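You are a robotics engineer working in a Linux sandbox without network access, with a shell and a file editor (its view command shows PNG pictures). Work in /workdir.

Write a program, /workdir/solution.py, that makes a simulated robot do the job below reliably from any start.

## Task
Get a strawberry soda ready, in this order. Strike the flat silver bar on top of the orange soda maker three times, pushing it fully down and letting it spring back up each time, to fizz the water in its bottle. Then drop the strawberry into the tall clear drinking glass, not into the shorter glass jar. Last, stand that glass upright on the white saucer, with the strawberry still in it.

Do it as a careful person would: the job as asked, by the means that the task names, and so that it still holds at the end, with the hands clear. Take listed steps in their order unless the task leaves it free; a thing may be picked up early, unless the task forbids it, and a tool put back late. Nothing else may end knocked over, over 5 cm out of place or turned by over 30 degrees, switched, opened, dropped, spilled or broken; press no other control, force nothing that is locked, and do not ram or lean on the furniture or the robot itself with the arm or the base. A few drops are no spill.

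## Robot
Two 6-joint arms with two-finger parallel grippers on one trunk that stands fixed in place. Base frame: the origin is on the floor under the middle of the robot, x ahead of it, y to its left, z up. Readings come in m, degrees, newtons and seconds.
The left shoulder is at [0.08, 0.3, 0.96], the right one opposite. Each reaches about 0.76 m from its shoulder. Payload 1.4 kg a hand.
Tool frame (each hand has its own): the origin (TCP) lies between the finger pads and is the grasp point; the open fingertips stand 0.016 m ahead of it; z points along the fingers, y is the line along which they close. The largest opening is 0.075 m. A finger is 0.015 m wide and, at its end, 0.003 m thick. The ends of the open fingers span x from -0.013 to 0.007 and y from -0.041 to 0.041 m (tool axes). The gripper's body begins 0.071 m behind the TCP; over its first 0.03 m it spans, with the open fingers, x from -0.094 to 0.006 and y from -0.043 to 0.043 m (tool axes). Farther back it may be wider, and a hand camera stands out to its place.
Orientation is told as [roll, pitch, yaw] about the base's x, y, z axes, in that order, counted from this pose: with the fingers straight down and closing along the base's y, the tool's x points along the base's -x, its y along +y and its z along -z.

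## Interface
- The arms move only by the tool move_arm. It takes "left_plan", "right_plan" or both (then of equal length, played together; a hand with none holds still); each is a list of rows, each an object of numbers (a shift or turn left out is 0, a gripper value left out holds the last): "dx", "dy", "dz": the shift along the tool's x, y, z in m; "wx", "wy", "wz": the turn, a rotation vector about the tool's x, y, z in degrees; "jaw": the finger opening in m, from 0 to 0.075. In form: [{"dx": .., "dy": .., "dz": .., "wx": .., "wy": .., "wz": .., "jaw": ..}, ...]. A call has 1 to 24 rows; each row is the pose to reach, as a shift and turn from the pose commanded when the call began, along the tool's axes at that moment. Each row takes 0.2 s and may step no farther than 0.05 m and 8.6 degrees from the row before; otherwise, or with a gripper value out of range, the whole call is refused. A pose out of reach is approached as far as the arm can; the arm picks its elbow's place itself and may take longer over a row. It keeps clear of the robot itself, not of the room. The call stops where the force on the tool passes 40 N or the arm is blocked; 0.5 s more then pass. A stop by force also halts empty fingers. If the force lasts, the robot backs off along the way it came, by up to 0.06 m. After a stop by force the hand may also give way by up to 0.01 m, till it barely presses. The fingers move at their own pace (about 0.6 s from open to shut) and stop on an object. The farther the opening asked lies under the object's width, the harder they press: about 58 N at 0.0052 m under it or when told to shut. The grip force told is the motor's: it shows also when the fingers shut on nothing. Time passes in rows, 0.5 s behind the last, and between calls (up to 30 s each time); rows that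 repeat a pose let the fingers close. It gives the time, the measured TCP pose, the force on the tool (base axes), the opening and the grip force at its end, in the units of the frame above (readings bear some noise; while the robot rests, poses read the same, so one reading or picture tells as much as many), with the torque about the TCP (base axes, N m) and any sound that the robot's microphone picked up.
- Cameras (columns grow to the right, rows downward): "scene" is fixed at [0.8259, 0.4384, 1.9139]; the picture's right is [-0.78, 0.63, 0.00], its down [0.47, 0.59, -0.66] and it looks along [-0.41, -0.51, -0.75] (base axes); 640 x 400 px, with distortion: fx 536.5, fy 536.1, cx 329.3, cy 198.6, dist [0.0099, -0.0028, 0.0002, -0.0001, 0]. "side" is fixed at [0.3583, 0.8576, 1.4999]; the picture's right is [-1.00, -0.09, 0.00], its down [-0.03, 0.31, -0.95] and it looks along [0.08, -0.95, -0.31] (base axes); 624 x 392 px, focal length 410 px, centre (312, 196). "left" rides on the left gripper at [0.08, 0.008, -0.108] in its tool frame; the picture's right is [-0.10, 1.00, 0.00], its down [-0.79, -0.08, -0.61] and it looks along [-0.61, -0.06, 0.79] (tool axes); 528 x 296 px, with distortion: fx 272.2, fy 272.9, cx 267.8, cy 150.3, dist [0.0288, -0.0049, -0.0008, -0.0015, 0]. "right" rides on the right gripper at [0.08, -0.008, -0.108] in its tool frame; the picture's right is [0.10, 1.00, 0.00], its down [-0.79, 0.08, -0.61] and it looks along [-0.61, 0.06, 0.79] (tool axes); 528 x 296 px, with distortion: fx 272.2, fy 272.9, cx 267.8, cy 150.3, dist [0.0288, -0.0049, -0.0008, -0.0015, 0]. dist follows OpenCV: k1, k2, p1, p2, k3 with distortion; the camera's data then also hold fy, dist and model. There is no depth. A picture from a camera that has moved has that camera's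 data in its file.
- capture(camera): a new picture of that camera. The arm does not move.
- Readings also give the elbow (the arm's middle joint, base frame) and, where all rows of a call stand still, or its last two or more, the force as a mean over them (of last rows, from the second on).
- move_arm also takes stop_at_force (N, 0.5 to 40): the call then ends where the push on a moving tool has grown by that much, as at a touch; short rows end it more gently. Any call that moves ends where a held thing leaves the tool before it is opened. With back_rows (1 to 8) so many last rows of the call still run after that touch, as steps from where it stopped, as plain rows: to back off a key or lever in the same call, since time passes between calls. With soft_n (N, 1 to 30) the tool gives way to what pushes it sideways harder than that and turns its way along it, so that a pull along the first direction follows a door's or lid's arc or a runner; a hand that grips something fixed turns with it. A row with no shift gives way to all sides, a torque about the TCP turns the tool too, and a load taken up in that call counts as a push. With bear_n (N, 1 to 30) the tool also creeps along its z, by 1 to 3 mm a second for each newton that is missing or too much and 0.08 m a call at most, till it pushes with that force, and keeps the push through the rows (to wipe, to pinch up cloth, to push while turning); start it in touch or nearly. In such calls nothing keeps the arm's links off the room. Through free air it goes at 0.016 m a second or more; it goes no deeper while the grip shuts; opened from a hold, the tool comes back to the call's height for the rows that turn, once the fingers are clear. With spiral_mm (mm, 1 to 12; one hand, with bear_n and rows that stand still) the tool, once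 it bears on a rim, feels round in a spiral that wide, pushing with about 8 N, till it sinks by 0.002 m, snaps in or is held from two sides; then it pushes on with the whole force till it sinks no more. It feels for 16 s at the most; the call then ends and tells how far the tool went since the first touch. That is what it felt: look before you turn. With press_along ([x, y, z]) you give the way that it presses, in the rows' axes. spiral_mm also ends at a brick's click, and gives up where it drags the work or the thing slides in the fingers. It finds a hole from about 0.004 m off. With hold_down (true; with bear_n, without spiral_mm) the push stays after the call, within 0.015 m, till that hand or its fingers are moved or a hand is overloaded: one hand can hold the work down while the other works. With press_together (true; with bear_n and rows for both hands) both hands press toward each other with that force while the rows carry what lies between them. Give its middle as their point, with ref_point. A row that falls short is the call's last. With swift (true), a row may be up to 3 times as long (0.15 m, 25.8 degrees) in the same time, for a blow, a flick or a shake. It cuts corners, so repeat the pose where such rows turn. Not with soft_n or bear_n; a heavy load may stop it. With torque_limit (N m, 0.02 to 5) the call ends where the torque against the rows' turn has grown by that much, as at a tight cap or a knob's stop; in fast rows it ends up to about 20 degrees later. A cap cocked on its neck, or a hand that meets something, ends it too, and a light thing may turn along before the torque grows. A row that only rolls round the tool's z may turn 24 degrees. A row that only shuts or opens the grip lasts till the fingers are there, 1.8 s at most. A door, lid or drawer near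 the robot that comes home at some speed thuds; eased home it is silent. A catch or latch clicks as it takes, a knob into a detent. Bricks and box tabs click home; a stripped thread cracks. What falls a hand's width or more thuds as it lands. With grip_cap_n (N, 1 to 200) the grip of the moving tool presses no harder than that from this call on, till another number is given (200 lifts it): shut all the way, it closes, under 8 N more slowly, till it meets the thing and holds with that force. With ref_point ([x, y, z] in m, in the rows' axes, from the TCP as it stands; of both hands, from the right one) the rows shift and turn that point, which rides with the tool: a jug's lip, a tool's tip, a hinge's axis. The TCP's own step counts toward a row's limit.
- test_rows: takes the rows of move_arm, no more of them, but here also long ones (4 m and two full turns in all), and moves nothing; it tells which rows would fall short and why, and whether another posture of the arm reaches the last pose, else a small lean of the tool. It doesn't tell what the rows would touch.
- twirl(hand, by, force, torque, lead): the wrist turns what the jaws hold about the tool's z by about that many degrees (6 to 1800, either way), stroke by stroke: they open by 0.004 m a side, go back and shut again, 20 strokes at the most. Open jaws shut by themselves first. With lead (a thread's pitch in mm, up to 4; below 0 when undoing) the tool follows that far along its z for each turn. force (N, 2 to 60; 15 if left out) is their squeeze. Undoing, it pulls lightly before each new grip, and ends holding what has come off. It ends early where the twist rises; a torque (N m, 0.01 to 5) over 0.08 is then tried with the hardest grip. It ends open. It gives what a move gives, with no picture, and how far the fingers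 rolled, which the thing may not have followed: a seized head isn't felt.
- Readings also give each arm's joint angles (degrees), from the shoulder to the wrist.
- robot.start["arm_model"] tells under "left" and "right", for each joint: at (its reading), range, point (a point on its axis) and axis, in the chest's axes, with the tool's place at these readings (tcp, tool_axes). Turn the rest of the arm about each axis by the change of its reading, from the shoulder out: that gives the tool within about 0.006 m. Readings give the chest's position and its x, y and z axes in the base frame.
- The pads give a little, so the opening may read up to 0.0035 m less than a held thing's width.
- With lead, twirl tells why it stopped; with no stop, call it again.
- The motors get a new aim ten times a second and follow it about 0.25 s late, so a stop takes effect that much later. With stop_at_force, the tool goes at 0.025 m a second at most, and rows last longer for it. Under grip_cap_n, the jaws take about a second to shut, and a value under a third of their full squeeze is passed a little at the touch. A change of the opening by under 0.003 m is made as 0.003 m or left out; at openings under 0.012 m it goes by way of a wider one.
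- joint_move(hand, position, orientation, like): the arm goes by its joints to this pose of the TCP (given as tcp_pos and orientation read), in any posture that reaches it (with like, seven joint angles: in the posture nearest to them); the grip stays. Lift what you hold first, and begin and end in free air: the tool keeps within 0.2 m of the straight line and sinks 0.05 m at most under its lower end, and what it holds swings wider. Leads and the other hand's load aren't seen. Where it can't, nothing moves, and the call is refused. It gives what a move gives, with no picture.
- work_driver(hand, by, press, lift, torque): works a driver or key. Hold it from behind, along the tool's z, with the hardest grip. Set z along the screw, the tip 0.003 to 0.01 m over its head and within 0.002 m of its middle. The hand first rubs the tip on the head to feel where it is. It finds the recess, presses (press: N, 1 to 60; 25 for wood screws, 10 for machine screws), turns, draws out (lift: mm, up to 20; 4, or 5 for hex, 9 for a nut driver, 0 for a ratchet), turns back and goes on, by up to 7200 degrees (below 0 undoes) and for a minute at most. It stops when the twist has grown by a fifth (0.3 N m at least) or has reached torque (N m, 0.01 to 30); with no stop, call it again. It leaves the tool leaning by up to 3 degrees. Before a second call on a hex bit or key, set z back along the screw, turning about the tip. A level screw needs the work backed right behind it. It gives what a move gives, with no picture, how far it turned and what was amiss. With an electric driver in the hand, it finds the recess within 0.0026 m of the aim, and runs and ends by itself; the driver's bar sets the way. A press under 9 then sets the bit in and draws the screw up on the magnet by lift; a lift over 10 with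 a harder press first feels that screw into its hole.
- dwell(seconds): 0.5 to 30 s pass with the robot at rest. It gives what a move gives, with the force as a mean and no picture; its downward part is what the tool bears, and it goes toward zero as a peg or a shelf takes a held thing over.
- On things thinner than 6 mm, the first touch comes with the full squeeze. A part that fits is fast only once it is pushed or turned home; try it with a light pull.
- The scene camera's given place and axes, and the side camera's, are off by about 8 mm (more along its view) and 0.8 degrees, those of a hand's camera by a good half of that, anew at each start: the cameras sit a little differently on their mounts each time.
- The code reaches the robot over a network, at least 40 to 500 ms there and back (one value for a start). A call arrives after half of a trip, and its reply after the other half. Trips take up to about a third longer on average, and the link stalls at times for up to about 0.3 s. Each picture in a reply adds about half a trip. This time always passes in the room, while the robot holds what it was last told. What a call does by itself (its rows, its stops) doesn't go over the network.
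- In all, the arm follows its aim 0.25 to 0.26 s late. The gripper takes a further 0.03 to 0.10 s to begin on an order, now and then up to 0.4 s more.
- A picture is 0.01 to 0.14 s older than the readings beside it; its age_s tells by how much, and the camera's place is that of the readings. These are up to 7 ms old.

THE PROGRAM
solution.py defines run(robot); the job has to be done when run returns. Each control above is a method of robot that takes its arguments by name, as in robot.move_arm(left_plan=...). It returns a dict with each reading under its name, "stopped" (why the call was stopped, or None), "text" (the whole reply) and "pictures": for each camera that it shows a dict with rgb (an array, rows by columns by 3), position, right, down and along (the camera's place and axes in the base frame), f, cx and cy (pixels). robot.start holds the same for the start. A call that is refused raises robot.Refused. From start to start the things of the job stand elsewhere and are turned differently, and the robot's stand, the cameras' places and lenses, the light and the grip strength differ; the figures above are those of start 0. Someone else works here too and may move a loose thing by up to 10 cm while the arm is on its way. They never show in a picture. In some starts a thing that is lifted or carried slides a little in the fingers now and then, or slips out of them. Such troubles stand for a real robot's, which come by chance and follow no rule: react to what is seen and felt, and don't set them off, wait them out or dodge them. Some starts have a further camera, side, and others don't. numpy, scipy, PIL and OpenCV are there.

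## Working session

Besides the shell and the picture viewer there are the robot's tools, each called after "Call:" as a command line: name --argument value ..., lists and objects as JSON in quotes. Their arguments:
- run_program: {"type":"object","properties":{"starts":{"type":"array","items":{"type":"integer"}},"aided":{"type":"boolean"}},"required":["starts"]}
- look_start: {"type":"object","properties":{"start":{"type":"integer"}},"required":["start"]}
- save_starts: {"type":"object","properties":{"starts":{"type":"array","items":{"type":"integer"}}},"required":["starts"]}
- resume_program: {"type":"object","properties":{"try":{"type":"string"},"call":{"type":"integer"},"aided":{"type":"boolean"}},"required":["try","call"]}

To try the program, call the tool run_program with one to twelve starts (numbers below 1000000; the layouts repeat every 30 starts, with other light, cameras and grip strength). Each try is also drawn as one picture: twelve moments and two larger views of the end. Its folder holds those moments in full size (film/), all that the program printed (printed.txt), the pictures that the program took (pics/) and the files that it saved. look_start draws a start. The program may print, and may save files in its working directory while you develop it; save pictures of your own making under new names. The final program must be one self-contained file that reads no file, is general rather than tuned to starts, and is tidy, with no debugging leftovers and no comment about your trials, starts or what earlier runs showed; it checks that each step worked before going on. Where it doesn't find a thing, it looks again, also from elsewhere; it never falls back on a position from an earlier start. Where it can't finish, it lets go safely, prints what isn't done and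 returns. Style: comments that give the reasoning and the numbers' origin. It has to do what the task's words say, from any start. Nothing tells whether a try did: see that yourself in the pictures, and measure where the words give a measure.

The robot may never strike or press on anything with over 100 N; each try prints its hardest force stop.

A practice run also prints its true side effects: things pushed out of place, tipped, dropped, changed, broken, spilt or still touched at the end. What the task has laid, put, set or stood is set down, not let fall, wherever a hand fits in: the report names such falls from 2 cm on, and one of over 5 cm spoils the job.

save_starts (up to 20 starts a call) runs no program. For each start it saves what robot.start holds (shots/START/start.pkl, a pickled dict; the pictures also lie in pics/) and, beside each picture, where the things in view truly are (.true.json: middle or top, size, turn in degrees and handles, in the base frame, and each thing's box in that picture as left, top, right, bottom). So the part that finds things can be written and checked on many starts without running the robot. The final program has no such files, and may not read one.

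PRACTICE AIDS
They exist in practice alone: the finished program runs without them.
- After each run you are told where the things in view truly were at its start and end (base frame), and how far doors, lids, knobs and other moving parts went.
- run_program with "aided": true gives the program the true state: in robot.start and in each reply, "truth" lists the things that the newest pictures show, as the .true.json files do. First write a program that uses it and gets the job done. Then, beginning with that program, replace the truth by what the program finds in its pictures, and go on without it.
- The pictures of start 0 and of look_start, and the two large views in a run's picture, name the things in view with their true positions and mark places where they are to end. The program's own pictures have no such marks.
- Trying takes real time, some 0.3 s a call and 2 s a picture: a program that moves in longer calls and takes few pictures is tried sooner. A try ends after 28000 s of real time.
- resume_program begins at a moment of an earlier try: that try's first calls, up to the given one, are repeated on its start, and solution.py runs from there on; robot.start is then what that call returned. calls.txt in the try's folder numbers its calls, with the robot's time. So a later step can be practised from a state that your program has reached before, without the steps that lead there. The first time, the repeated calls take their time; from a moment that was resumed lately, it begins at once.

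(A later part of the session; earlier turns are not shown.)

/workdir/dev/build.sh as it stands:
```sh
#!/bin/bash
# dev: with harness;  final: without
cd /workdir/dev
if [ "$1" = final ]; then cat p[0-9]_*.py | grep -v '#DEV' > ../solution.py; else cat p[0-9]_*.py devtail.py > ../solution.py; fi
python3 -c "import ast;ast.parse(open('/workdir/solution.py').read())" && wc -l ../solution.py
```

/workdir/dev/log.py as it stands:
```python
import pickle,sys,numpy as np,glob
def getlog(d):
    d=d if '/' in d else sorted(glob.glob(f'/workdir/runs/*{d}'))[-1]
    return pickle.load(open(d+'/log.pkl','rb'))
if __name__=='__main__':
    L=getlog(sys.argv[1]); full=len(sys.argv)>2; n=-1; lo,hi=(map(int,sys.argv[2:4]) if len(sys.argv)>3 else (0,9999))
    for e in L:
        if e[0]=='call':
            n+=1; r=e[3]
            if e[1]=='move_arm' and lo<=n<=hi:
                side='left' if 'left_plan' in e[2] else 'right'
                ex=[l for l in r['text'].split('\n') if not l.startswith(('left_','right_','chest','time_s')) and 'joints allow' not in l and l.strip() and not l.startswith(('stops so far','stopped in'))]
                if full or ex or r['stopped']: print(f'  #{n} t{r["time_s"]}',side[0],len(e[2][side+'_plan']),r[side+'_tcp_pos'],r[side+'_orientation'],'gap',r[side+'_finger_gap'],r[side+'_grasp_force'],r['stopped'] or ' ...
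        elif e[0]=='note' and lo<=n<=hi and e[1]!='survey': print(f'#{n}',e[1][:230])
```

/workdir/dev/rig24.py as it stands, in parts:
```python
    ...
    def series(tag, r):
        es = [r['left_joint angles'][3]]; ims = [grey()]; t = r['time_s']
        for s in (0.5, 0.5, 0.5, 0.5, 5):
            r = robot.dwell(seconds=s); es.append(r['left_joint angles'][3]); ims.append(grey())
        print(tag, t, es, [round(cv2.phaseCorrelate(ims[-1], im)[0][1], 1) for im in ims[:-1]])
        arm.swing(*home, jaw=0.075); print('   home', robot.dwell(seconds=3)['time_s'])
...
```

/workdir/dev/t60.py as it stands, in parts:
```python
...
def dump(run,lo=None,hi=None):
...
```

Call:
run_program --starts '[139,140,141,142,143,144,145,146,147,148,149,150]' --aided true

```text
start 139: the program ran to its end; ended at 292 s after 200 calls; force stops 0; side effects: none; picture: runs/121_start139/film.png
truly, at the start (base frame, m): soda maker lever middle [0.716, 0.02, 1.245], turned to -0.0 degrees (shut 0.0, open 8.0); strawberry middle [0.451, -0.078, 0.905], turned -75.0 degrees; water glass middle [0.393, -0.178, 0.945], turned 9.0 degrees; saucer middle [0.434, 0.175, 0.902], turned 28.0 degrees; scrub brush middle [0.46, 0.44, 0.925], turned 90.0 degrees; spoon drawer middle [0.551, -0.335, 0.748], slid to 0.0 (shut 0.0, open 0.359); utensil drawer middle [0.55, 0.25, 0.748], slid to 0.0 (shut 0.0, open 0.359); yogurt jar middle [0.53, 0.58, 0.933], turned -90.0 degrees; ice bin middle [0.66, -0.344, 0.965], turned -90.0 degrees; ice maker water jug middle [0.659, -0.456, 0.995], turned -90.0 degrees; water filter tap middle [0.68, 0.267, 1.068], turned to -0.0 degrees (shut 0.0, open 90.0); filtered water jug middle [0.715, 0.3, 0.964], turned -90.0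 degrees; gravity water filter middle [0.73, 0.3, 0.989], turned -90.0 degrees; berry bowl middle [0.48, -0.7, 0.916], turned 90.0 degrees; wrap drawer middle [0.545, 0.25, 0.518], slid to 0.0 (shut 0.0, open 0.359); ice maker button middle [0.626, -0.46, 1.15], slid to -0.0 (shut 0.0, open 0.004)
truly, at the end (base frame, m): soda maker lever middle [0.716, 0.02, 1.245], turned to -0.0 degrees (shut 0.0, open 8.0); strawberry middle [0.438, 0.169, 0.919], turned -3.0 degrees; water glass middle [0.441, 0.175, 0.95], turned 46.0 degrees; saucer middle [0.434, 0.175, 0.902], turned 28.0 degrees; scrub brush middle [0.46, 0.44, 0.925], turned 90.0 degrees; yogurt jar middle [0.53, 0.58, 0.933], turned -90.0 degrees; ice maker button middle [0.626, -0.46, 1.15], slid to -0.0 (shut 0.0, open 0.004); berry bowl middle [0.48, -0.7, 0.916], turned 90.0 degrees; ice maker water jug middle [0.659, -0.456, 0.995], turned -90.0 degrees; yogurt starter cup middle [0.5, 0.74, 0.92], turned 90.0 degrees; ice bin middle [0.66, -0.344, 0.965], turned -90.0 degrees
truly, parts that move: soda maker lever turns from 0 (shut) to 8 (open) degrees: -0 at the start, -0 to 7.3 on the way, -0 at the end; spoon drawer slides from 0 (shut) to 359 (open) mm: 0 at the start, 0 to 0 on the way, 0 at the end; utensil drawer slides from 0 (shut) to 359 (open) mm: 0 at the start, 0 to 0 on the way, 0 at the end; water filter tap turns from 0 (shut) to 90 (open) degrees: -0 at the start, -0 to -0 on the way, -0 at the end; wrap drawer slides from 0 (shut) to 359 (open) mm: 0 at the start, 0 to 0 on the way, 0 at the end; ice maker button slides from 0 (shut) to 4 (open) mm: -0 at the start, -0 to -0 on the way, -0 at the end; yogurt maker button slides from 0 (shut) to 4 (open) mm: -0 at the start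, -0 to -0 on the way, -0 at the end; soda maker seal slides from 0 (shut) to 8 (open) mm: -0 at the start, -0 to 6.8 on the way, -0 at the end
cpu 113

start 140: the program ran to its end; ended at 490 s after 295 calls; force stops 0; side effects: berry broken; picture: runs/121_start140/film.png
truly, at the start (base frame, m): soda maker lever middle [0.666, -0.03, 1.245], turned to -0.0 degrees (shut 0.0, open 8.0); strawberry middle [0.437, -0.009, 0.905], turned 101.0 degrees; water glass middle [0.431, -0.117, 0.945], turned 21.0 degrees; saucer middle [0.397, 0.204, 0.902], turned 101.0 degrees; scrub brush middle [0.41, 0.39, 0.925], turned 90.0 degrees; yogurt jar middle [0.48, 0.53, 0.933], turned -90.0 degrees; ice maker button middle [0.576, -0.51, 1.15], slid to -0.0 (shut 0.0, open 0.004); utensil drawer middle [0.5, 0.2, 0.748], slid to 0.0 (shut 0.0, open 0.359); berry bowl middle [0.43, -0.75, 0.916], turned 90.0 degrees; filtered water jug middle [0.665, 0.25, 0.964], turned -90.0 degrees; ice maker water jug middle [0.609, -0.506, 0.995], turned -90.0 degrees; gravity water filter middle [0.68, 0.25, 0.989], turned -90.0 degrees; water filter crock middle [0.68, 0.25, 1.143], turned -90.0 degrees; spoon drawer middle [0.501, -0.385, 0.748], slid to 0.0 (shut 0.0, open 0.359); ice bin middle [0.61, -0.394, 0.965], turned -90.0 degrees; yogurt starter cup middle [0.45, 0.69, 0.92], turned 90.0 degrees
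truly, at the end (base frame, m): soda maker lever middle [0.666, -0.03, 1.245], turned to -0.0 degrees (shut 0.0, open 8.0); strawberry middle [0.405, 0.218, 0.919], turned 124.0 degrees; water glass middle [0.399, 0.208, 0.95], turned 51.0 degrees; saucer middle [0.397, 0.204, 0.902], turned 101.0 degrees; scrub brush middle [0.41, 0.39, 0.925], turned 90.0 degrees; yogurt jar middle [0.48, 0.53, 0.933], turned -90.0 degrees; ice maker button middle [0.576, -0.51, 1.15], slid to -0.0 (shut 0.0, open 0.004); yogurt starter cup middle [0.45, 0.69, 0.92], turned 90.0 degrees; yogurt maker button middle [0.588, 0.48, 0.934], slid to -0.0 (shut 0.0, open 0.004); ice maker water jug middle [0.609, -0.506, 0.995], turned -90.0 degrees; ice bin middle [0.61, -0.394, 0.965], turned -90.0 degrees; berry bowl middle [0.43, -0.75, 0.916], turned 90.0 degrees; spoon drawer middle [0.501, -0.385, 0.748], slid to 0.0 (shut 0.0, open 0.359); yogurt maker lid middle [0.677, 0.53, 1.025], turned to -0.0 degrees (shut 0.0, open 100.0)
truly, parts that move: soda maker lever turns from 0 (shut) to 8 (open) degrees: -0 at the start, -0 to 7.3 on the way, -0 at the end; ice maker button slides from 0 (shut) to 4 (open) mm: -0 at the start, -0 to -0 on the way, -0 at the end; utensil drawer slides from 0 (shut) to 359 (open) mm: 0 at the start, 0 to 0 on the way, 0 at the end; spoon drawer slides from 0 (shut) to 359 (open) mm: 0 at the start, 0 to 0 on the way, 0 at the end; yogurt maker lid turns from 0 (shut) to 100 (open) degrees: -0 at the start, -0 to -0 on the way, -0 at the end; yogurt maker button slides from 0 (shut) to 4 (open) mm: -0 at the start, -0 to -0 on the way, -0 at the end; soda maker seal slides from 0 (shut) to 8 (open) mm: -0 at the start, -0 to 6.8 on the way, -0 at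 the end; water filter tap turns from 0 (shut) to 90 (open) degrees: -0 at the start, -0 to -0 on the way, -0 at the end
cpu 117

start 141: the program ran to its end; ended at 406 s after 214 calls; force stops 0; side effects: none; picture: runs/121_start141/film.png
truly, at the start (base frame, m): soda maker lever middle [0.766, 0.17, 1.245], turned to -0.0 degrees (shut 0.0, open 8.0); strawberry middle [0.499, 0.22, 0.905], turned 73.0 degrees; water glass middle [0.545, 0.001, 0.945], turned -116.0 degrees; saucer middle [0.508, 0.378, 0.902], turned -122.0 degrees; berry bowl middle [0.53, -0.55, 0.916], turned 90.0 degrees; utensil drawer middle [0.6, 0.4, 0.748], slid to 0.0 (shut 0.0, open 0.359); spoon drawer middle [0.601, -0.185, 0.748], slid to 0.0 (shut 0.0, open 0.359); scrub brush middle [0.51, 0.59, 0.925], turned 90.0 degrees; ice maker water jug middle [0.709, -0.306, 0.995], turned -90.0 degrees; ice bin middle [0.71, -0.194, 0.965], turned -90.0 degrees
truly, at the end (base frame, m): soda maker lever middle [0.766, 0.17, 1.245], turned to -0.0 degrees (shut 0.0, open 8.0); strawberry middle [0.514, 0.38, 0.919], turned 94.0 degrees; water glass middle [0.514, 0.38, 0.95], turned -73.0 degrees; saucer middle [0.508, 0.378, 0.902], turned -123.0 degrees; scrub brush middle [0.51, 0.59, 0.925], turned 90.0 degrees; berry bowl middle [0.53, -0.55, 0.916], turned 90.0 degrees; ice maker button middle [0.676, -0.31, 1.15], slid to -0.0 (shut 0.0, open 0.004)
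truly, parts that move: soda maker lever turns from 0 (shut) to 8 (open) degrees: -0 at the start, -0 to 7.3 on the way, -0 at the end; utensil drawer slides from 0 (shut) to 359 (open) mm: 0 at the start, 0 to 0 on the way, 0 at the end; spoon drawer slides from 0 (shut) to 359 (open) mm: 0 at the start, 0 to 0 on the way, 0 at the end; water filter tap turns from 0 (shut) to 90 (open) degrees: -0 at the start, -0 to -0 on the way, -0 at the end; soda maker seal slides from 0 (shut) to 8 (open) mm: -0 at the start, -0 to 6.8 on the way, -0 at the end; ice maker button slides from 0 (shut) to 4 (open) mm: -0 at the start, -0 to -0 on the way, -0 at the end; wrap drawer slides from 0 (shut) to 359 (open) mm: 0 at the start, 0 to 0 on the way, 0 at the end; yogurt maker button slides from 0 (shut) to 4 (open) mm: -0 at the start, -0 to -0 on the way, -0 at the end
cpu 99

start 142: the simulator could not run this start; take another

start 143: the program ran to its end; ended at 266 s after 180 calls; force stops 0; side effects: none; picture: runs/121_start143/film.png
truly, at the start (base frame, m): soda maker lever middle [0.716, 0.02, 1.245], turned to -0.0 degrees (shut 0.0, open 8.0); strawberry middle [0.433, -0.004, 0.905], turned 148.0 degrees; water glass middle [0.419, -0.114, 0.945], turned -138.0 degrees; saucer middle [0.486, 0.28, 0.902], turned 180.0 degrees; scrub brush middle [0.46, 0.44, 0.925], turned 90.0 degrees; spoon drawer middle [0.551, -0.335, 0.748], slid to 0.0 (shut 0.0, open 0.359); utensil drawer middle [0.55, 0.25, 0.748], slid to 0.0 (shut 0.0, open 0.359); yogurt jar middle [0.53, 0.58, 0.933], turned -90.0 degrees; ice bin middle [0.66, -0.344, 0.965], turned -90.0 degrees; ice maker water jug middle [0.659, -0.456, 0.995], turned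 -90.0 degrees; yogurt maker button middle [0.638, 0.53, 0.934], slid to -0.0 (shut 0.0, open 0.004); filtered water jug middle [0.715, 0.3, 0.964], turned -90.0 degrees; gravity water filter middle [0.73, 0.3, 0.989], turned -90.0 degrees; berry bowl middle [0.48, -0.7, 0.916], turned 90.0 degrees; wrap drawer middle [0.545, 0.25, 0.518], slid to 0.0 (shut 0.0, open 0.359); ice maker button middle [0.626, -0.46, 1.15], slid to -0.0 (shut 0.0, open 0.004)
truly, at the end (base frame, m): soda maker lever middle [0.716, 0.02, 1.245], turned to -0.0 degrees (shut 0.0, open 8.0); strawberry middle [0.503, 0.282, 0.92], turned -116.0 degrees; water glass middle [0.492, 0.276, 0.95], turned -91.0 degrees; saucer middle [0.486, 0.28, 0.902], turned 180.0 degrees; scrub brush middle [0.46, 0.44, 0.925], turned 90.0 degrees; yogurt jar middle [0.53, 0.58, 0.933], turned -90.0 degrees; ice maker button middle [0.626, -0.46, 1.15], slid to -0.0 (shut 0.0, open 0.004); berry bowl middle [0.48, -0.7, 0.916], turned 90.0 degrees; ice maker water jug middle [0.659, -0.456, 0.995], turned -90.0 degrees; yogurt maker button middle [0.638, 0.53, 0.934], slid to -0.0 (shut 0.0, open 0.004); yogurt starter cup middle [0.5, 0.74, 0.92], turned 90.0 degrees
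truly, parts that move: soda maker lever turns from 0 (shut) to 8 (open) degrees: -0 at the start, -0 to 7.3 on the way, -0 at the end; spoon drawer slides from 0 (shut) to 359 (open) mm: 0 at the start, 0 to 0 on the way, 0 at the end; utensil drawer slides from 0 (shut) to 359 (open) mm: 0 at the start, 0 to 0 on the way, 0 at the end; yogurt maker button slides from 0 (shut) to 4 (open) mm: -0 at the start, -0 to -0 on the way, -0 at the end; wrap drawer slides from 0 (shut) to 359 (open) mm: 0 at the start, 0 to 0 on the way, 0 at the end; ice maker button slides from 0 (shut) to 4 (open) mm: -0 at the start, -0 to -0 on the way, -0 at the end; water filter tap turns from 0 (shut) to 90 (open) degrees: -0 at the start, -0 to -0 on the way, -0 at the end; soda maker seal slides from 0 (shut) to 8 (open) mm: -0 at the start, -0 to 6.8 on the way, -0 at the end
cpu 111

start 144: the program ran to its end; ended at 309 s after 175 calls; force stops 0; side effects: none; picture: runs/121_start144/film.png
truly, at the start (base frame, m): soda maker lever middle [0.716, 0.22, 1.245], turned to -0.0 degrees (shut 0.0, open 8.0); strawberry middle [0.467, 0.26, 0.905], turned 102.0 degrees; water glass middle [0.409, 0.087, 0.945], turned 73.0 degrees; saucer middle [0.516, 0.443, 0.902], turned -34.0 degrees; berry bowl middle [0.48, -0.5, 0.916], turned 90.0 degrees; utensil drawer middle [0.55, 0.45, 0.748], slid to 0.0 (shut 0.0, open 0.359); spoon drawer middle [0.551, -0.135, 0.748], slid to 0.0 (shut 0.0, open 0.359); ice maker water jug middle [0.659, -0.256, 0.995], turned -90.0 degrees; scrub brush middle [0.46, 0.64, 0.925], turned 90.0 degrees; soda maker bottle middle [0.68, 0.22, 1.012], turned -90.0 degrees; ice bin middle [0.66, -0.144, 0.965], turned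 -90.0 degrees; ice maker button middle [0.626, -0.26, 1.15], slid to -0.0 (shut 0.0, open 0.004); water filter tap middle [0.68, 0.467, 1.068], turned to -0.0 degrees (shut 0.0, open 90.0)
truly, at the end (base frame, m): soda maker lever middle [0.716, 0.22, 1.245], turned to -0.0 degrees (shut 0.0, open 8.0); strawberry middle [0.516, 0.444, 0.919], turned 126.0 degrees; water glass middle [0.522, 0.443, 0.95], turned 121.0 degrees; saucer middle [0.516, 0.443, 0.902], turned -34.0 degrees; berry bowl middle [0.48, -0.5, 0.916], turned 90.0 degrees; scrub brush middle [0.46, 0.64, 0.925], turned 90.0 degrees; ice maker button middle [0.626, -0.26, 1.15], slid to -0.0 (shut 0.0, open 0.004); brown egg middle [0.505, -0.731, 0.922], turned 90.0 degrees; water filter tap middle [0.68, 0.467, 1.068], turned to -0.0 degrees (shut 0.0, open 90.0); blender speed dial middle [0.657, -0.58, 0.975], turned to 0.0 degrees (shut 0.0, open 120.0)
truly, parts that move: soda maker lever turns from 0 (shut) to 8 (open) degrees: -0 at the start, -0 to 7.3 on the way, -0 at the end; utensil drawer slides from 0 (shut) to 359 (open) mm: 0 at the start, 0 to 0 on the way, 0 at the end; spoon drawer slides from 0 (shut) to 359 (open) mm: 0 at the start, 0 to 0 on the way, 0 at the end; ice maker button slides from 0 (shut) to 4 (open) mm: -0 at the start, -0 to -0 on the way, -0 at the end; water filter tap turns from 0 (shut) to 90 (open) degrees: -0 at the start, -0 to -0 on the way, -0 at the end; soda maker seal slides from 0 (shut) to 8 (open) mm: -0 at the start, -0 to 6.8 on the way, -0 at the end; blender speed dial turns from 0 (shut) to 120 (open) degrees: 0 at the start, 0 to 0 on the way, 0 at the end; yogurt maker button slides from 0 (shut) to 4 (open) mm: -0 at the start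, -0 to -0 on the way, -0 at the end
cpu 104

start 145: the program ran to its end; ended at 357 s after 214 calls; force stops 0; side effects: none; picture: runs/121_start145/film.png
truly, at the start (base frame, m): soda maker lever middle [0.766, 0.17, 1.245], turned to -0.0 degrees (shut 0.0, open 8.0); strawberry middle [0.552, 0.246, 0.905], turned -150.0 degrees; water glass middle [0.469, 0.112, 0.945], turned -172.0 degrees; saucer middle [0.583, 0.383, 0.902], turned 3.0 degrees; berry bowl middle [0.53, -0.55, 0.916], turned 90.0 degrees; spoon drawer middle [0.601, -0.185, 0.748], slid to 0.0 (shut 0.0, open 0.359); utensil drawer middle [0.6, 0.4, 0.748], slid to 0.0 (shut 0.0, open 0.359); scrub brush middle [0.51, 0.59, 0.925], turned 90.0 degrees; ice maker water jug middle [0.709, -0.306, 0.995], turned -90.0 degrees; ice bin middle [0.71, -0.194, 0.965], turned -90.0 degrees
truly, at the end (base frame, m): soda maker lever middle [0.766, 0.17, 1.245], turned to -0.0 degrees (shut 0.0, open 8.0); strawberry middle [0.6, 0.377, 0.92], turned -125.0 degrees; water glass middle [0.586, 0.376, 0.95], turned -143.0 degrees; saucer middle [0.583, 0.383, 0.902], turned 3.0 degrees; berry bowl middle [0.53, -0.55, 0.916], turned 90.0 degrees; scrub brush middle [0.51, 0.59, 0.925], turned 90.0 degrees; ice maker button middle [0.676, -0.31, 1.15], slid to -0.0 (shut 0.0, open 0.004)
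truly, parts that move: soda maker lever turns from 0 (shut) to 8 (open) degrees: -0 at the start, -0 to 1.8 on the way, -0 at the end; spoon drawer slides from 0 (shut) to 359 (open) mm: 0 at the start, 0 to 0 on the way, 0 at the end; utensil drawer slides from 0 (shut) to 359 (open) mm: 0 at the start, 0 to 0 on the way, 0 at the end; soda maker seal slides from 0 (shut) to 8 (open) mm: -0 at the start, -0 to 1.7 on the way, -0 at the end; ice maker button slides from 0 (shut) to 4 (open) mm: -0 at the start, -0 to -0 on the way, -0 at the end; water filter tap turns from 0 (shut) to 90 (open) degrees: -0 at the start, -0 to -0 on the way, -0 at the end; yogurt maker button slides from 0 (shut) to 4 (open) mm: -0 at the start, -0 to -0 on the way, -0 at the end; wrap drawer slides from 0 (shut) to 359 (open) mm: 0 at the start, 0 to 0 on the way, 0 at the end
cpu 102

start 146: the simulator could not run this start; take another

start 147: the simulator could not run this start; take another

start 148: the program ran to its end; ended at 303 s after 192 calls; force stops 0; side effects: none; picture: runs/121_start148/film.png
truly, at the start (base frame, m): soda maker lever middle [0.716, -0.08, 1.245], turned to -0.0 degrees (shut 0.0, open 8.0); strawberry middle [0.541, -0.027, 0.905], turned 72.0 degrees; water glass middle [0.388, -0.206, 0.945], turned 15.0 degrees; saucer middle [0.522, 0.126, 0.902], turned 10.0 degrees; scrub brush middle [0.46, 0.34, 0.925], turned 90.0 degrees; yogurt jar middle [0.53, 0.48, 0.933], turned -90.0 degrees; spoon drawer middle [0.551, -0.435, 0.748], slid to 0.0 (shut 0.0, open 0.359); utensil drawer middle [0.55, 0.15, 0.748], slid to 0.0 (shut 0.0, open 0.359); yogurt maker button middle [0.638, 0.43, 0.934], slid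 to -0.0 (shut 0.0, open 0.004); ice bin middle [0.66, -0.444, 0.965], turned -90.0 degrees; yogurt starter cup middle [0.5, 0.64, 0.92], turned 90.0 degrees; ice maker water jug middle [0.659, -0.556, 0.995], turned -90.0 degrees; filtered water jug middle [0.715, 0.2, 0.964], turned -90.0 degrees; water filter tap middle [0.68, 0.167, 1.068], turned to -0.0 degrees (shut 0.0, open 90.0); gravity water filter middle [0.73, 0.2, 0.989], turned -90.0 degrees; yogurt maker middle [0.715, 0.48, 0.955], turned -90.0 degrees
truly, at the end (base frame, m): soda maker lever middle [0.716, -0.08, 1.245], turned to -0.0 degrees (shut 0.0, open 8.0); strawberry middle [0.515, 0.118, 0.919], turned 140.0 degrees; water glass middle [0.522, 0.123, 0.95], turned 49.0 degrees; saucer middle [0.522, 0.126, 0.902], turned 10.0 degrees; scrub brush middle [0.46, 0.34, 0.925], turned 90.0 degrees; yogurt jar middle [0.53, 0.48, 0.933], turned -90.0 degrees; yogurt starter cup middle [0.5, 0.64, 0.92], turned 90.0 degrees; ice maker button middle [0.626, -0.56, 1.15], slid to -0.0 (shut 0.0, open 0.004); yogurt maker button middle [0.638, 0.43, 0.934], slid to -0.0 (shut 0.0, open 0.004); ice bin middle [0.66, -0.444, 0.965], turned -90.0 degrees; ice maker water jug middle [0.659, -0.556, 0.995], turned -90.0 degrees
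truly, parts that move: soda maker lever turns from 0 (shut) to 8 (open) degrees: -0 at the start, -0 to 7.3 on the way, -0 at the end; spoon drawer slides from 0 (shut) to 359 (open) mm: 0 at the start, 0 to 0 on the way, 0 at the end; utensil drawer slides from 0 (shut) to 359 (open) mm: 0 at the start, 0 to 0 on the way, 0 at the end; yogurt maker button slides from 0 (shut) to 4 (open) mm: -0 at the start, -0 to -0 on the way, -0 at the end; water filter tap turns from 0 (shut) to 90 (open) degrees: -0 at the start, -0 to -0 on the way, -0 at the end; ice maker button slides from 0 (shut) to 4 (open) mm: -0 at the start, -0 to -0 on the way, -0 at the end; soda maker seal slides from 0 (shut) to 8 (open) mm: -0 at the start, -0 to 6.8 on the way, -0 at the end; yogurt maker lid turns from 0 (shut) to 100 (open) degrees: -0 at the start, -0 to -0 on the way, -0 at the end
cpu 115

start 149: the program ran to its end; ended at 327 s after 238 calls; force stops 0; side effects: none; picture: runs/121_start149/film.png
truly, at the start (base frame, m): soda maker lever middle [0.766, 0.22, 1.245], turned to -0.0 degrees (shut 0.0, open 8.0); strawberry middle [0.544, 0.153, 0.905], turned -20.0 degrees; water glass middle [0.539, -0.035, 0.945], turned -50.0 degrees; saucer middle [0.482, 0.391, 0.902], turned -158.0 degrees; berry bowl middle [0.53, -0.5, 0.916], turned 90.0 degrees; utensil drawer middle [0.6, 0.45, 0.748], slid to 0.0 (shut 0.0, open 0.359); spoon drawer middle [0.601, -0.135, 0.748], slid to 0.0 (shut 0.0, open 0.359); scrub brush middle [0.51, 0.64, 0.925], turned 90.0 degrees; ice maker water jug middle [0.709, -0.256, 0.995], turned -90.0 degrees; soda maker bottle middle [0.73, 0.22, 1.012], turned -90.0 degrees; ice bin middle [0.71, -0.144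, 0.965], turned -90.0 degrees
truly, at the end (base frame, m): soda maker lever middle [0.766, 0.22, 1.245], turned to -0.0 degrees (shut 0.0, open 8.0); strawberry middle [0.496, 0.392, 0.919], turned -1.0 degrees; water glass middle [0.491, 0.393, 0.95], turned -7.0 degrees; saucer middle [0.482, 0.391, 0.902], turned -158.0 degrees; berry bowl middle [0.53, -0.5, 0.916], turned 90.0 degrees; scrub brush middle [0.51, 0.64, 0.925], turned 90.0 degrees
truly, parts that move: soda maker lever turns from 0 (shut) to 8 (open) degrees: -0 at the start, -0 to 7.3 on the way, -0 at the end; utensil drawer slides from 0 (shut) to 359 (open) mm: 0 at the start, 0 to 0 on the way, 0 at the end; spoon drawer slides from 0 (shut) to 359 (open) mm: 0 at the start, 0 to 0 on the way, 0 at the end; soda maker seal slides from 0 (shut) to 8 (open) mm: -0 at the start, -0 to 6.8 on the way, -0 at the end; ice maker button slides from 0 (shut) to 4 (open) mm: -0 at the start, -0 to -0 on the way, -0 at the end; water filter tap turns from 0 (shut) to 90 (open) degrees: -0 at the start, -0 to -0 on the way, -0 at the end; yogurt maker button slides from 0 (shut) to 4 (open) mm: -0 at the start, -0 to -0 on the way, -0 at the end
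cpu 101

start 150: the program ran to its end; ended at 336 s after 230 calls; force stops 0; side effects: none; picture: runs/121_start150/film.png
truly, at the start (base frame, m): soda maker lever middle [0.716, -0.08, 1.245], turned to -0.0 degrees (shut 0.0, open 8.0); strawberry middle [0.419, -0.131, 0.905], turned -74.0 degrees; water glass middle [0.503, -0.128, 0.945], turned 41.0 degrees; saucer middle [0.481, 0.111, 0.902], turned -14.0 degrees; scrub brush middle [0.46, 0.34, 0.925], turned 90.0 degrees; yogurt jar middle [0.53, 0.48, 0.933], turned -90.0 degrees; spoon drawer middle [0.551, -0.435, 0.748], slid to 0.0 (shut 0.0, open 0.359); utensil drawer middle [0.55, 0.15, 0.748], slid to 0.0 (shut 0.0, open 0.359); yogurt starter cup middle [0.5, 0.64, 0.92], turned 90.0 degrees; ice bin middle [0.66, -0.444, 0.965], turned -90.0 degrees; filtered water jug middle [0.715, 0.2, 0.964], turned -90.0 degrees; gravity water filter middle [0.73, 0.2, 0.989], turned -90.0 degrees; soda maker bottle middle [0.68, -0.08, 1.012], turned -90.0 degrees
truly, at the end (base frame, m): soda maker lever middle [0.716, -0.08, 1.245], turned to -0.0 degrees (shut 0.0, open 8.0); strawberry middle [0.489, 0.127, 0.92], turned -1.0 degrees; water glass middle [0.482, 0.116, 0.95], turned 64.0 degrees; saucer middle [0.481, 0.111, 0.902], turned -15.0 degrees; scrub brush middle [0.46, 0.34, 0.925], turned 90.0 degrees; yogurt jar middle [0.53, 0.48, 0.933], turned -90.0 degrees; yogurt starter cup middle [0.5, 0.64, 0.92], turned 90.0 degrees; ice maker button middle [0.626, -0.56, 1.15], slid to -0.0 (shut 0.0, open 0.004); ice maker water jug middle [0.659, -0.556, 0.995], turned -90.0 degrees; ice bin middle [0.66, -0.444, 0.965], turned -90.0 degrees
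truly, parts that move: soda maker lever turns from 0 (shut) to 8 (open) degrees: -0 at the start, -0 to 7.3 on the way, -0 at the end; spoon drawer slides from 0 (shut) to 359 (open) mm: 0 at the start, 0 to 0 on the way, 0 at the end; utensil drawer slides from 0 (shut) to 359 (open) mm: 0 at the start, 0 to 0 on the way, 0 at the end; ice maker button slides from 0 (shut) to 4 (open) mm: -0 at the start, -0 to -0 on the way, -0 at the end; soda maker seal slides from 0 (shut) to 8 (open) mm: -0 at the start, -0 to 6.8 on the way, -0 at the end; yogurt maker button slides from 0 (shut) to 4 (open) mm: -0 at the start, -0 to -0 on the way, -0 at the end; water filter tap turns from 0 (shut) to 90 (open) degrees: -0 at the start, -0 to -0 on the way, -0 at the end
cpu 115
```

```bash
cd /workdir/dev; ./build.sh final; ls ../runs | grep ^121; python3 log.py 121_start140 | grep -v 'lower\|watch' | cut -c1-150 | sed -n '/berry plan/,$p' | head -90
```

```text
1361 ../solution.py
121_start139
121_start140
121_start141
121_start142
121_start143
121_start144
121_start145
121_start146
121_start147
121_start148
121_start149
121_start150
#73 berry plan left [-40.2465, 45.0000] -40.2465
#76 strawberry [[[0.4370, -0.0130, 0.8970], 0.7700, 1.0000]] true [0.437, -0.009, 0.905]
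#78 strawberry [[[0.4370, -0.0120, 0.8960], 0.7500, 1.0000]] true [0.437, -0.009, 0.905]
#90 lowest [-0.0002, 0.0002, -0.0031] -0.0136
#100 straddle [-0.0012, 0.0011, -0.0022]
#101 strawberry gap 0.0305 0.0301 0.2000
#103 strawberry gap 0.0302 0.0301 0.0000
#105 strawberry gap 0.0301 0.0301 0.1000
#107 strawberry gap 0.0301 0.0314 0.1000
#109 strawberry gap 0.0301 0.0301 0.1000
#111 strawberry gap 0.0301 0.0301 0.0000
#113 strawberry gap 0.0301 0.0291 0.1000
#115 strawberry gap 0.0291 0.0282 0.0000
#117 strawberry gap 0.0282 0.0272 0.1000
#119 strawberry gap 0.0272 0.0282 0.0000
#121 strawberry gap 0.0272 0.0262 0.8000
#123 strawberry gap 0.0265 0.0256 1.9000
#125 strawberry gap 0.0264 0.0221 28.1000
#126 SETBACK the strawberry slipped out of the fingers
#133 glass [[[0.4430, -0.1120, 0.8900], 0.6900, 0.9200], [[0.4440, -0.1110, 0.8870], 0.6900, 0.9300]] true [0.431, -0.117, 0.945]
#133 in glass? 0.1047 0.7609
#137 strawberry [[[0.4420, -0.0230, 0.8840], 0.7500, 1.0000]] true [0.437, -0.008, 0.905]
#141 glass [[[0.4430, -0.1120, 0.8900], 0.6900, 0.9200], [[0.4430, -0.1120, 0.8900], 0.6900, 0.9200]] true [0.431, -0.117, 0.945]
#144 glass [[[0.5530, -0.1010, 0.9180], 0.2600, 0.5500], [[0.5520, -0.1000, 0.9170], 0.2500, 0.5500]] true [0.522, -0.111, 0.945]
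#144 SETBACK the glass isn't where it was
#149 glass [[[0.5420, -0.1050, 0.8800], 0.5000, 0.8400], [[0.5420, -0.1040, 0.8710], 0.5000, 0.8700]] true [0.522, -0.111, 0.945]
#151 strawberry [[[0.4480, 0.0000, 0.8960], 0.7900, 1.0000]] true [0.437, -0.008, 0.905]
#151 berry plan right [37.7174, 20.0000] 37.7174
#154 strawberry [[[0.4380, 0.0030, 0.8940], 0.7900, 1.0000]] true [0.437, -0.008, 0.905]
#161 strawberry [[[0.4370, 0.0020, 0.8950], 0.7800, 1.0000]] true [0.437, -0.008, 0.905]
#174 lowest [0.0002, 0.0001, -0.0036] -0.0116
#181 straddle [-0.0005, 0.0003, -0.001]
#182 strawberry gap 0.0305 0.0298 0.0000
#184 strawberry gap 0.0298 0.0307 0.0000
#186 strawberry gap 0.0298 0.0298 0.4000
#188 strawberry gap 0.0298 0.0285 0.1000
#190 strawberry gap 0.0285 0.0294 0.1000
#192 strawberry gap 0.0285 0.0275 0.1000
#194 strawberry gap 0.0275 0.0285 0.1000
#196 strawberry gap 0.0275 0.0285 0.1000
#198 strawberry gap 0.0275 0.0275 0.0000
#200 strawberry gap 0.0275 0.0275 0.0000
#202 strawberry gap 0.0275 0.0262 0.3000
#204 strawberry gap 0.0263 0.0275 0.0000
#206 strawberry gap 0.0263 0.0269 0.0000
#208 strawberry gap 0.0263 0.0269 0.0000
#210 strawberry gap 0.0263 0.0272 0.0000
#212 strawberry gap 0.0263 0.0256 2.4000
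#216 glass [[[0.5400, -0.1040, 0.8820], 0.5200, 0.7600], [[0.5400, -0.1040, 0.8820], 0.5200, 0.7500]] true [0.522, -0.111, 0.945]
#221 glass [[[0.5350, -0.0990, 0.8760], 0.2000, 0.3400], [[0.5330, -0.1030, 0.9010], 0.2200, 0.4600]] true [0.522, -0.111, 0.945]
  #223 t389.1 r 1 [0.5246, -0.1003, 1.0261] [0.1, -39.1, 22.4] gap 0.0406 0.2  ['heard: thud']
#227 glass [[[0.5390, -0.1060, 0.8850], 0.5500, 0.8100], [[0.5380, -0.1060, 0.8850], 0.5500, 0.8100]] true [0.522, -0.111, 0.945]
#227 in glass? 0.0170 0.7706
#227 in glass? 0.0173 0.7441
#230 glass [[[0.5390, -0.1060, 0.8840], 0.5400, 0.8000], [[0.5390, -0.1060, 0.8840], 0.5400, 0.8000]] true [0.522, -0.111, 0.945]
#230 in glass? 0.0175 0.7756
#230 in glass? 0.0172 0.7564
#232 saucer [[[0.3990, 0.2110, 0.9060], 0.8100, 1.0000], [[0.3990, 0.2110, 0.9060], 0.8100, 1.0000]] true [0.397, 0.204, 0.902]
#235 saucer [[[0.3910, 0.2170, 0.9040], 0.7300, 1.0000], [[0.3910, 0.2170, 0.9040], 0.7300, 1.0000]] true [0.397, 0.204, 0.902]
#239 glass [[[0.5390, -0.1060, 0.8840], 0.5300, 0.8100]] true [0.522, -0.111, 0.945]
#242 glass [[[0.5230, -0.1070, 0.9040], 0.4800, 0.8200], [[0.5240, -0.1070, 0.9040], 0.4800, 0.8200]] true [0.522, -0.111, 0.945]
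#249 glass [[[0.5230, -0.1060, 0.9050], 0.4600, 0.8000], [[0.4910, -0.1320, 0.8930], 0.2100, 0.6900]] true [0.522, -0.111, 0.945]
#255 glass [[[0.5230, -0.1050, 0.9040], 0.5000, 0.8200], [[0.4730, -0.1400, 0.8880], 0.2100, 0.5600]] true [0.522, -0.111, 0.945]
#257 glass gap 0.0678
#286 saucer [[[0.3880, 0.2180, 0.9020], 0.3800, 0.6200], [[0.3880, 0.2180, 0.9010], 0.3700, 0.6200]] true [0.397, 0.204, 0.902]
#293 glass [[[0.4020, 0.2020, 0.8980], 0.6100, 0.9700], [[0.4020, 0.2020, 0.8980], 0.6100, 0.9700]] true [0.399, 0.208, 0.95]
#293 in glass? 0.0111 0.6811
#293 in glass? 0.0113 0.7139
#293 in glass? 0.0114 0.7315
#293 saucer [[[0.3970, 0.1990, 0.8870], 0.7500, 1.0000], [[0.4820, 0.2070, 0.8890], 0.1800, 0.8500]] true [0.397, 0.204, 0.902]
#293 on saucer? 0.0054
```

```bash
cd /workdir/dev; cat > t121.py <<'E'
import glob,os,sys,pickle,numpy as np
from log import getlog
out=[]
for d in sorted(glob.glob('/workdir/runs/*')):
    r=os.path.basename(d)
    if int(r[:3])<115 or not os.path.exists(d+'/log.pkl'): continue
    L=getlog(d); series=[]; cur=[]; after=[]; n=-1; last=None
    for e in L:
        if e[0]=='call': n+=1; last=e
        if e[0]=='note' and e[1].startswith('straddle'): cur=[]; series.append(cur)
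        if e[0]=='note' and e[1].startswith('strawberry gap'):
            cur.append(tuple(map(float,e[1].split()[2:5]))+(n,))
    calls=[e for e in L if e[0]=='call']
    for s in series:
        if not s: continue
        n=s[-1][3]; side='left' if 'left_plan' in calls[n][2] else 'right'
        later=[(c[3][side+'_finger_gap'],c[3][side+'_grasp_force']) for c in calls[n+1:n+7] if side+'_finger_gap' in c[3]][:4]
        out.append((r,s,later))
        print(r[:3],r[9:],len(s),' '.join(f'{a*1e3:.1f}>{g*1e3:.1f}/{q:.1f}' for a,g,q,_ in s if q>=0.5),'| then',' '.join(f'{q:.1f}' for g,q in later))
pickle.dump(out,open('t121.pkl','wb'))
E
python3 t121.py
```

```text
115 25 21 23.2>22.2/0.8 22.5>21.5/2.2 | then 1.7 1.2 1.5 1.3
115 26 26 27.8>26.7/0.6 26.9>25.8/1.7 26.5>26.7/0.5 26.5>25.8/1.6 26.4>26.7/0.5 26.4>25.8/2.0 26.4>25.8/1.4 26.4>25.2/3.3 | then 3.2 2.9 3.1 2.8
115 33 17 27.3>26.4/0.7 26.5>26.0/2.0 26.5>25.5/2.4 | then 2.5 2.8 2.3 2.5
115 36 12 26.9>26.1/0.9 26.5>25.7/1.7 26.4>26.1/1.0 26.4>25.4/2.6 | then 2.4 2.8 2.3 2.8
115 38 9 27.0>26.2/1.2 26.7>26.4/1.2 26.7>25.7/2.1 | then 1.6 2.0 2.0 2.2
115 41 16 27.1>26.2/1.0 26.6>26.6/0.5 26.6>26.0/1.5 26.6>26.2/1.2 26.6>25.5/2.3 | then 3.1 2.3 2.3 2.5
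115 51 17 30.5>31.5/0.5 27.0>25.8/1.9 26.6>25.5/1.7 26.2>26.1/1.0 26.2>25.5/2.4 | then 3.2 2.5 2.8 2.5
115 52 25 26.0>25.2/0.6 25.4>25.3/0.5 25.4>25.3/0.9 25.4>24.8/1.5 25.4>25.0/1.2 25.4>24.4/2.1 | then 3.4 3.0 2.7 2.7
115 66 16 26.7>26.1/1.7 26.7>26.4/0.7 26.5>26.7/1.0 26.5>25.8/2.1 | then 1.9 1.5 1.7 2.2
115 72 9 26.9>25.8/1.4 26.4>25.2/3.2 | then 3.1 3.1 2.9 3.6
118 112 12 26.9>26.1/1.6 26.7>25.4/2.8 | then 2.2 2.6 2.6 2.7
118 121 33 26.6>26.6/0.7 26.6>25.8/1.9 26.6>26.2/1.1 26.4>26.2/0.8 26.4>25.8/2.2 | then 1.8 1.3 1.4 1.6
118 122 35 27.2>26.4/1.5 27.0>25.8/1.9 26.6>26.2/1.6 26.6>26.4/0.5 26.6>26.6/0.5 26.6>26.0/2.5 | then 1.5 1.4 1.2 1.3
118 123 8 27.5>26.6/0.9 26.6>25.9/1.4 26.5>25.4/2.3 | then 2.5 2.7 3.1 3.1
118 124 12 26.4>25.8/2.2 | then 2.1 2.3 2.1 2.3
118 125 8 26.9>26.2/0.6 26.4>25.5/2.7 | then 2.9 2.6 2.0 2.0
118 126 16 27.4>26.4/0.6 26.6>25.8/1.6 26.4>26.0/1.4 26.4>25.6/2.7 | then 2.1 1.9 2.1 2.4
118 127 16 27.0>26.2/0.9 26.6>26.4/0.7 26.6>25.6/1.9 26.4>25.8/1.7 26.4>25.4/3.2 | then 3.1 3.1 2.3 1.9
118 128 8 27.0>26.3/0.7 26.6>25.5/2.1 | then 2.6 1.9 2.7 2.5
119 120 21 27.4>26.3/0.9 26.7>25.6/1.8 26.3>25.6/1.7 26.3>25.6/1.8 26.3>26.6/0.7 26.3>26.3/0.6 26.3>25.6/2.1 | then 2.5 2.4 2.8 2.2
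119 41 14 26.4>25.7/2.0 26.4>26.0/0.9 26.4>25.5/2.0 26.3>25.7/1.3 26.2>25.3/2.6 | then 3.0 2.4 2.5 2.8
119 51 16 27.3>26.7/0.5 26.8>25.8/1.3 26.3>25.5/2.6 | then 2.9 2.6 2.9 2.9
119 60 17 27.1>25.8/2.0 26.6>26.2/0.6 26.4>25.6/1.7 26.3>26.0/1.3 26.3>25.3/2.8 | then 2.7 2.6 2.9 2.4
119 74 8 26.9>26.2/1.1 26.6>25.6/2.2 | then 1.9 2.3 1.6 2.7
121 139 9 26.8>26.0/0.9 26.4>25.5/2.1 | then 1.9 2.1 2.1 2.0
121 140 13 27.2>26.2/0.8 26.5>25.6/1.9 26.4>22.1/28.1 | then 0.1 0.0 0.0 0.1
121 140 16 26.3>25.6/2.4 | then 1.9 2.0 1.9 1.7
121 141 12 26.8>25.8/1.7 26.5>25.6/2.3 | then 1.7 2.3 2.8 1.9
121 143 8 27.0>26.1/1.0 26.5>25.5/2.5 | then 2.4 2.4 2.5 2.4
121 144 8 26.9>26.2/0.7 26.5>25.6/2.2 | then 2.4 3.1 2.1 2.6
121 145 17 26.9>25.9/1.3 26.4>26.2/1.1 26.4>26.4/0.7 26.4>26.1/1.0 26.4>26.2/1.2 26.4>25.8/2.2 | then 2.4 2.1 2.7 1.6
121 148 9 27.2>26.2/0.9 26.6>25.6/2.3 | then 2.6 2.4 2.4 2.5
121 149 12 26.4>25.9/2.2 | then 1.6 1.9 2.3 1.6
121 150 26 26.4>25.8/1.3 26.3>26.2/1.0 26.3>26.2/0.6 26.3>26.4/0.8 26.3>25.8/1.6 26.3>25.5/2.7 | then 2.8 3.1 3.1 3.0
```

```bash
cd /workdir/dev; cat > t122.py <<'E'
import glob,os,sys,pickle,numpy as np
from log import getlog
rows=[]
for d in sorted(glob.glob('/workdir/runs/*')):
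    r=os.path.basename(d)
    if int(r[:3])<63 or not os.path.exists(d+'/log.pkl'): continue
    try: L=getlog(d)
    except Exception: continue
    prev={}
    for n,e in enumerate([e for e in L if e[0]=='call']):
        if e[1]=='move_arm':
            side='left' if 'left_plan' in e[2] else 'right'; row=e[2][side+'_plan'][-1]; R=e[3]
            if e[2].get('grip_cap_n',99)<=8 and row.get('jaw',0)>0.02:
                rows.append((r,n,row['jaw'],R[side+'_finger_gap'],R[side+'_grasp_force'],prev.get(side),e[2]['grip_cap_n'],len(e[2][side+'_plan']),R['time_s']-t))
        R=e[3]
        for s in('left','right'):
            if s+'_finger_gap' in R: prev[s]=R[s+'_finger_gap']
        t=R.get('time_s',0)
pickle.dump(rows,open('t122.pkl','wb'))
print(len(rows))
for r in rows:
    if r[4]>6: print(r[0],r[1],f'aim {r[2]*1e3:.2f} gap {r[3]*1e3:.1f} F {r[4]} from {r[5]*1e3:.1f} cap {r[6]} rows {r[7]} dt {r[8]:.1f}')
E
python3 t122.py | head -70; head -30 rig30.py
```

```text
592
095_start52 89 aim 23.79 gap 22.9 F 6.5 from 49.3 cap 5 rows 1 dt 2.2
121_start140 125 aim 26.36 gap 22.1 F 28.1 from 45.8 cap 5 rows 1 dt 2.3

import collections, pickle
LOG = []
def note(*a, **k): LOG[-1].append((round(a[2] * 1000, 1), round(a[3] * 1000, 1), a[4]))
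N = 70
def run(robot):
    side = min(BASES, key=lambda s: robot.start[s + '_tcp_pos'][2]); arm = Arm(robot, side); rng = np.random.default_rng(0)
    for i in range(N):
        LOG.append([])
        try: arm.pinch('b', 5, 0.02, 0.0266)
        except Setback as e: print(e); break
        if arm.gap < 24e-3: print('narrow'); break
        if i % 3 == 0: arm.release(0.075)
        arm.release(rng.uniform(0.047, 0.051))
    print(len(LOG), 'grips', sum(map(len, LOG)), 'closings', sorted(collections.Counter(map(len, LOG)).items()))
    print('force', sorted(collections.Counter(int(l[-1][2]) for l in LOG).items()))
    s = [x for l in LOG for x in l]
    print('gaps', sorted(collections.Counter(x[1] for x in s).items()))
    print('max to go in touch', sorted(round(x[1] - x[0], 1) for x in s if x[2] > 0.35)[-8:])
    print('longest', max(LOG, key=len)); print('last', LOG[-1][:12])
    pickle.dump(LOG, open('rig.pkl', 'wb'))
```

```bash
cd /workdir/runs; for d in 10[9]_* 11[0-4]_*; do echo "== $d"; head -c 900 $d/printed.txt; done 2>/dev/null | cut -c1-420 | head -70; cd ../dev; head -c 1500 rig29.py
```

```text
== 109_start38
[{'jaw': 0.0255}] {'grip_cap_n': 200} 1.2 0.0245 5.7 
0.0245 6.2
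== 110_start38
200 0.026 90 T [(1.0, 62), (1.1, 16), (1.2, 3), (1.4, 1), (1.7, 1), (5.6, 4), (5.7, 3)]
  F [(0, 79), (1, 7), (2, 2), (5, 2)] G [(24.5, 2), (25.5, 76), (26.0, 5), (26.5, 7)]
200 0.0255 90 T [(1.0, 73), (1.1, 15), (1.2, 1), (1.5, 1)]
  F [(0, 90)] G [(25.5, 90)]
== 111_start38
3 T [(2.3, 2), (2.8, 1)]
  F [(0, 3)] G [(24.5, 2), (25.5, 1)]
49.0>25.3/0.1[2.8] 49.3>24.3/0.1[2.3] 49.3>24.3/0.1[2.3]
== 112_start38
(1, 0.0255) T [(2.0, 16), (2.1, 5), (2.2, 21), (2.3, 6), (2.4, 2)]
  F [(0, 50)] G [(24.0, 6), (24.5, 11), (25.0, 14), (25.5, 6), (26.5, 6), (27.0, 7)]
  long 
(1, 0.0222) T [(2.0, 20), (2.1, 4), (2.2, 19), (2.3, 7)]
  F [(0, 6), (1, 1), (2, 16), (3, 15), (4, 11), (5, 1)] G [(21.5, 3), (22.0, 21), (22.5, 20), (23.5, 6)]
  long 
(0, 0.0255) T [(2.0, 15), (2.1, 3), (2.2, 23), (2.3, 5), (2.4, 4)]
  F [(0, 50)] G [(24.0, 7), (24.5, 11), (25.0, 12), (25.5, 5), (26.5, 6), (27.0, 9)]
  long 
(0, 0.0222) T [(2.0, 14), (2.1, 9), (2.2, 22), (2.3, 3), (2.4, 2)]
  F [(0, 9), (1, 2), (2, 10), (3, 17), (4, 11), (6, 1)] G [(21.5, 3), (22.0, 26), (22.5, 12), (23.0, 1), (23.5, 8)]
  long 
== 113_start38
T [(1.1, 1), (1.2, 57), (1.3, 26), (1.4, 235), (1.5, 62), (1.6, 57), (1.7, 9), (1.8, 2), (1.9, 1)]
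F [(0, 416), (1, 11), (2, 9), (3, 3), (4, 7), (7, 3), (8, 1)]
odd ((1.0, 35.0, 0.0), 21.93, (1.2, 21.6, 7.8)) ((1.0, 36.2, 0.0), 22.4, (1.6, 21.4, 7.2)) ((1.0, 37.2, 0.0), 21.8, (1.9, 21.8, 3.5)) ((1.0, 36.7, 0.1), 22.72, (1.8, 23.6, 0.0)) ((1.0, 36.0, 0.0), 22.32, (1.8, 21.1, 0.2))
open T [(0.8, 36), (1.0, 322), (1.1, 78), (1.2, 10), (1.3, 4)]
== 114_start38
70 grips 649 closings [(1, 3), (2, 2), (3, 6), (4, 7), (5, 6), (6, 7), (7, 6), (8, 4), (9, 2), (10, 3), (11, 5), (14, 2), (15, 3), (16, 4), (17, 2), (18, 2), (19, 1), (20, 1), (21, 1), (24, 1), (25, 1), (31, 1)]
force [(2, 67), (3, 3)]
gaps [(25.3, 13), (25.5, 15), (25.7, 56), (25.8, 60), (26.0, 30), (26.2, 88), (26.4, 55), (26.5, 46), (26.7, 32), (26.9, 58), (27.0, 62), (27.2, 23), (27.4, 24), (27.5, 29), (27.7, 13), (27.9, 32), (28.1, 13)]
max to go in touch [0.1, 0.1, 0.1, 0.1, 0.2, 0.2, 0.2, 0.3]
longest [(26.6, 27.0, 0.0), (26.6, 27.0, 0.1), (26.6, 28.1, 0.0), (26.6, 28.1, 0.1), (26.6, 27.2, 0.0), (26.6, 27.2, 0.0), (26.6, 26.4, 1.0), (26.6, 27.4, 0.1), (26.6, 26.4, 0.8), (26.6, 27.4, 0.0), (26.6, 26.5, 0.5), (26.6, 25.8, 1.6), (26.4, 27.0, 0.0), (26.4, 26.2, 1.3), (26.4, 26.4, 0.9), (26.4, 27.4, 0.1), (26.4, 26.4, 0.1), (26.4, 27.4, 0.0), (26.4, 26.4, 0.5), (26.4, 25.8, 1.9), (26.4
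import numpy as np, collections, pickle, time
N = 450
def run(robot):
    side = min(('left', 'right'), key=lambda s: robot.start[s + '_tcp_pos'][2]); T = [robot.start['time_s']]
    def rd(r):
        out = (round(r['time_s'] - T[0], 1), round(r[side+'_finger_gap'] * 1000, 1), r[side+'_grasp_force'])
        T[0] = r['time_s']
        return out
    def mv(rows, **k): return rd(robot.move_arm(**{side+'_plan': rows}, **k))
    log = []; rng = np.random.default_rng(3)
    for i in range(N):
        order = rng.uniform(0.0218, 0.0232)
        o = mv([{'jaw': rng.uniform(0.034, 0.037)}], grip_cap_n=5)
        s = mv([{'jaw': order}]); log.append((o, round(order * 1000, 2), s))
    print('T', sorted(collections.Counter(s[2][0] for s in log).items()))
    print('F', sorted(collections.Counter(round(s[2][2]) for s in log).items()))
    print('odd', *[s for s in log if s[2][0] > 1.75 or s[2][2] > 7])
    print('open T', sorted(collections.Counter(s[0][0] for s in log).items()))
    pickle.dump(log, open('rig.pkl', 'wb'))
    mv([{'jaw': 0.049}])
```

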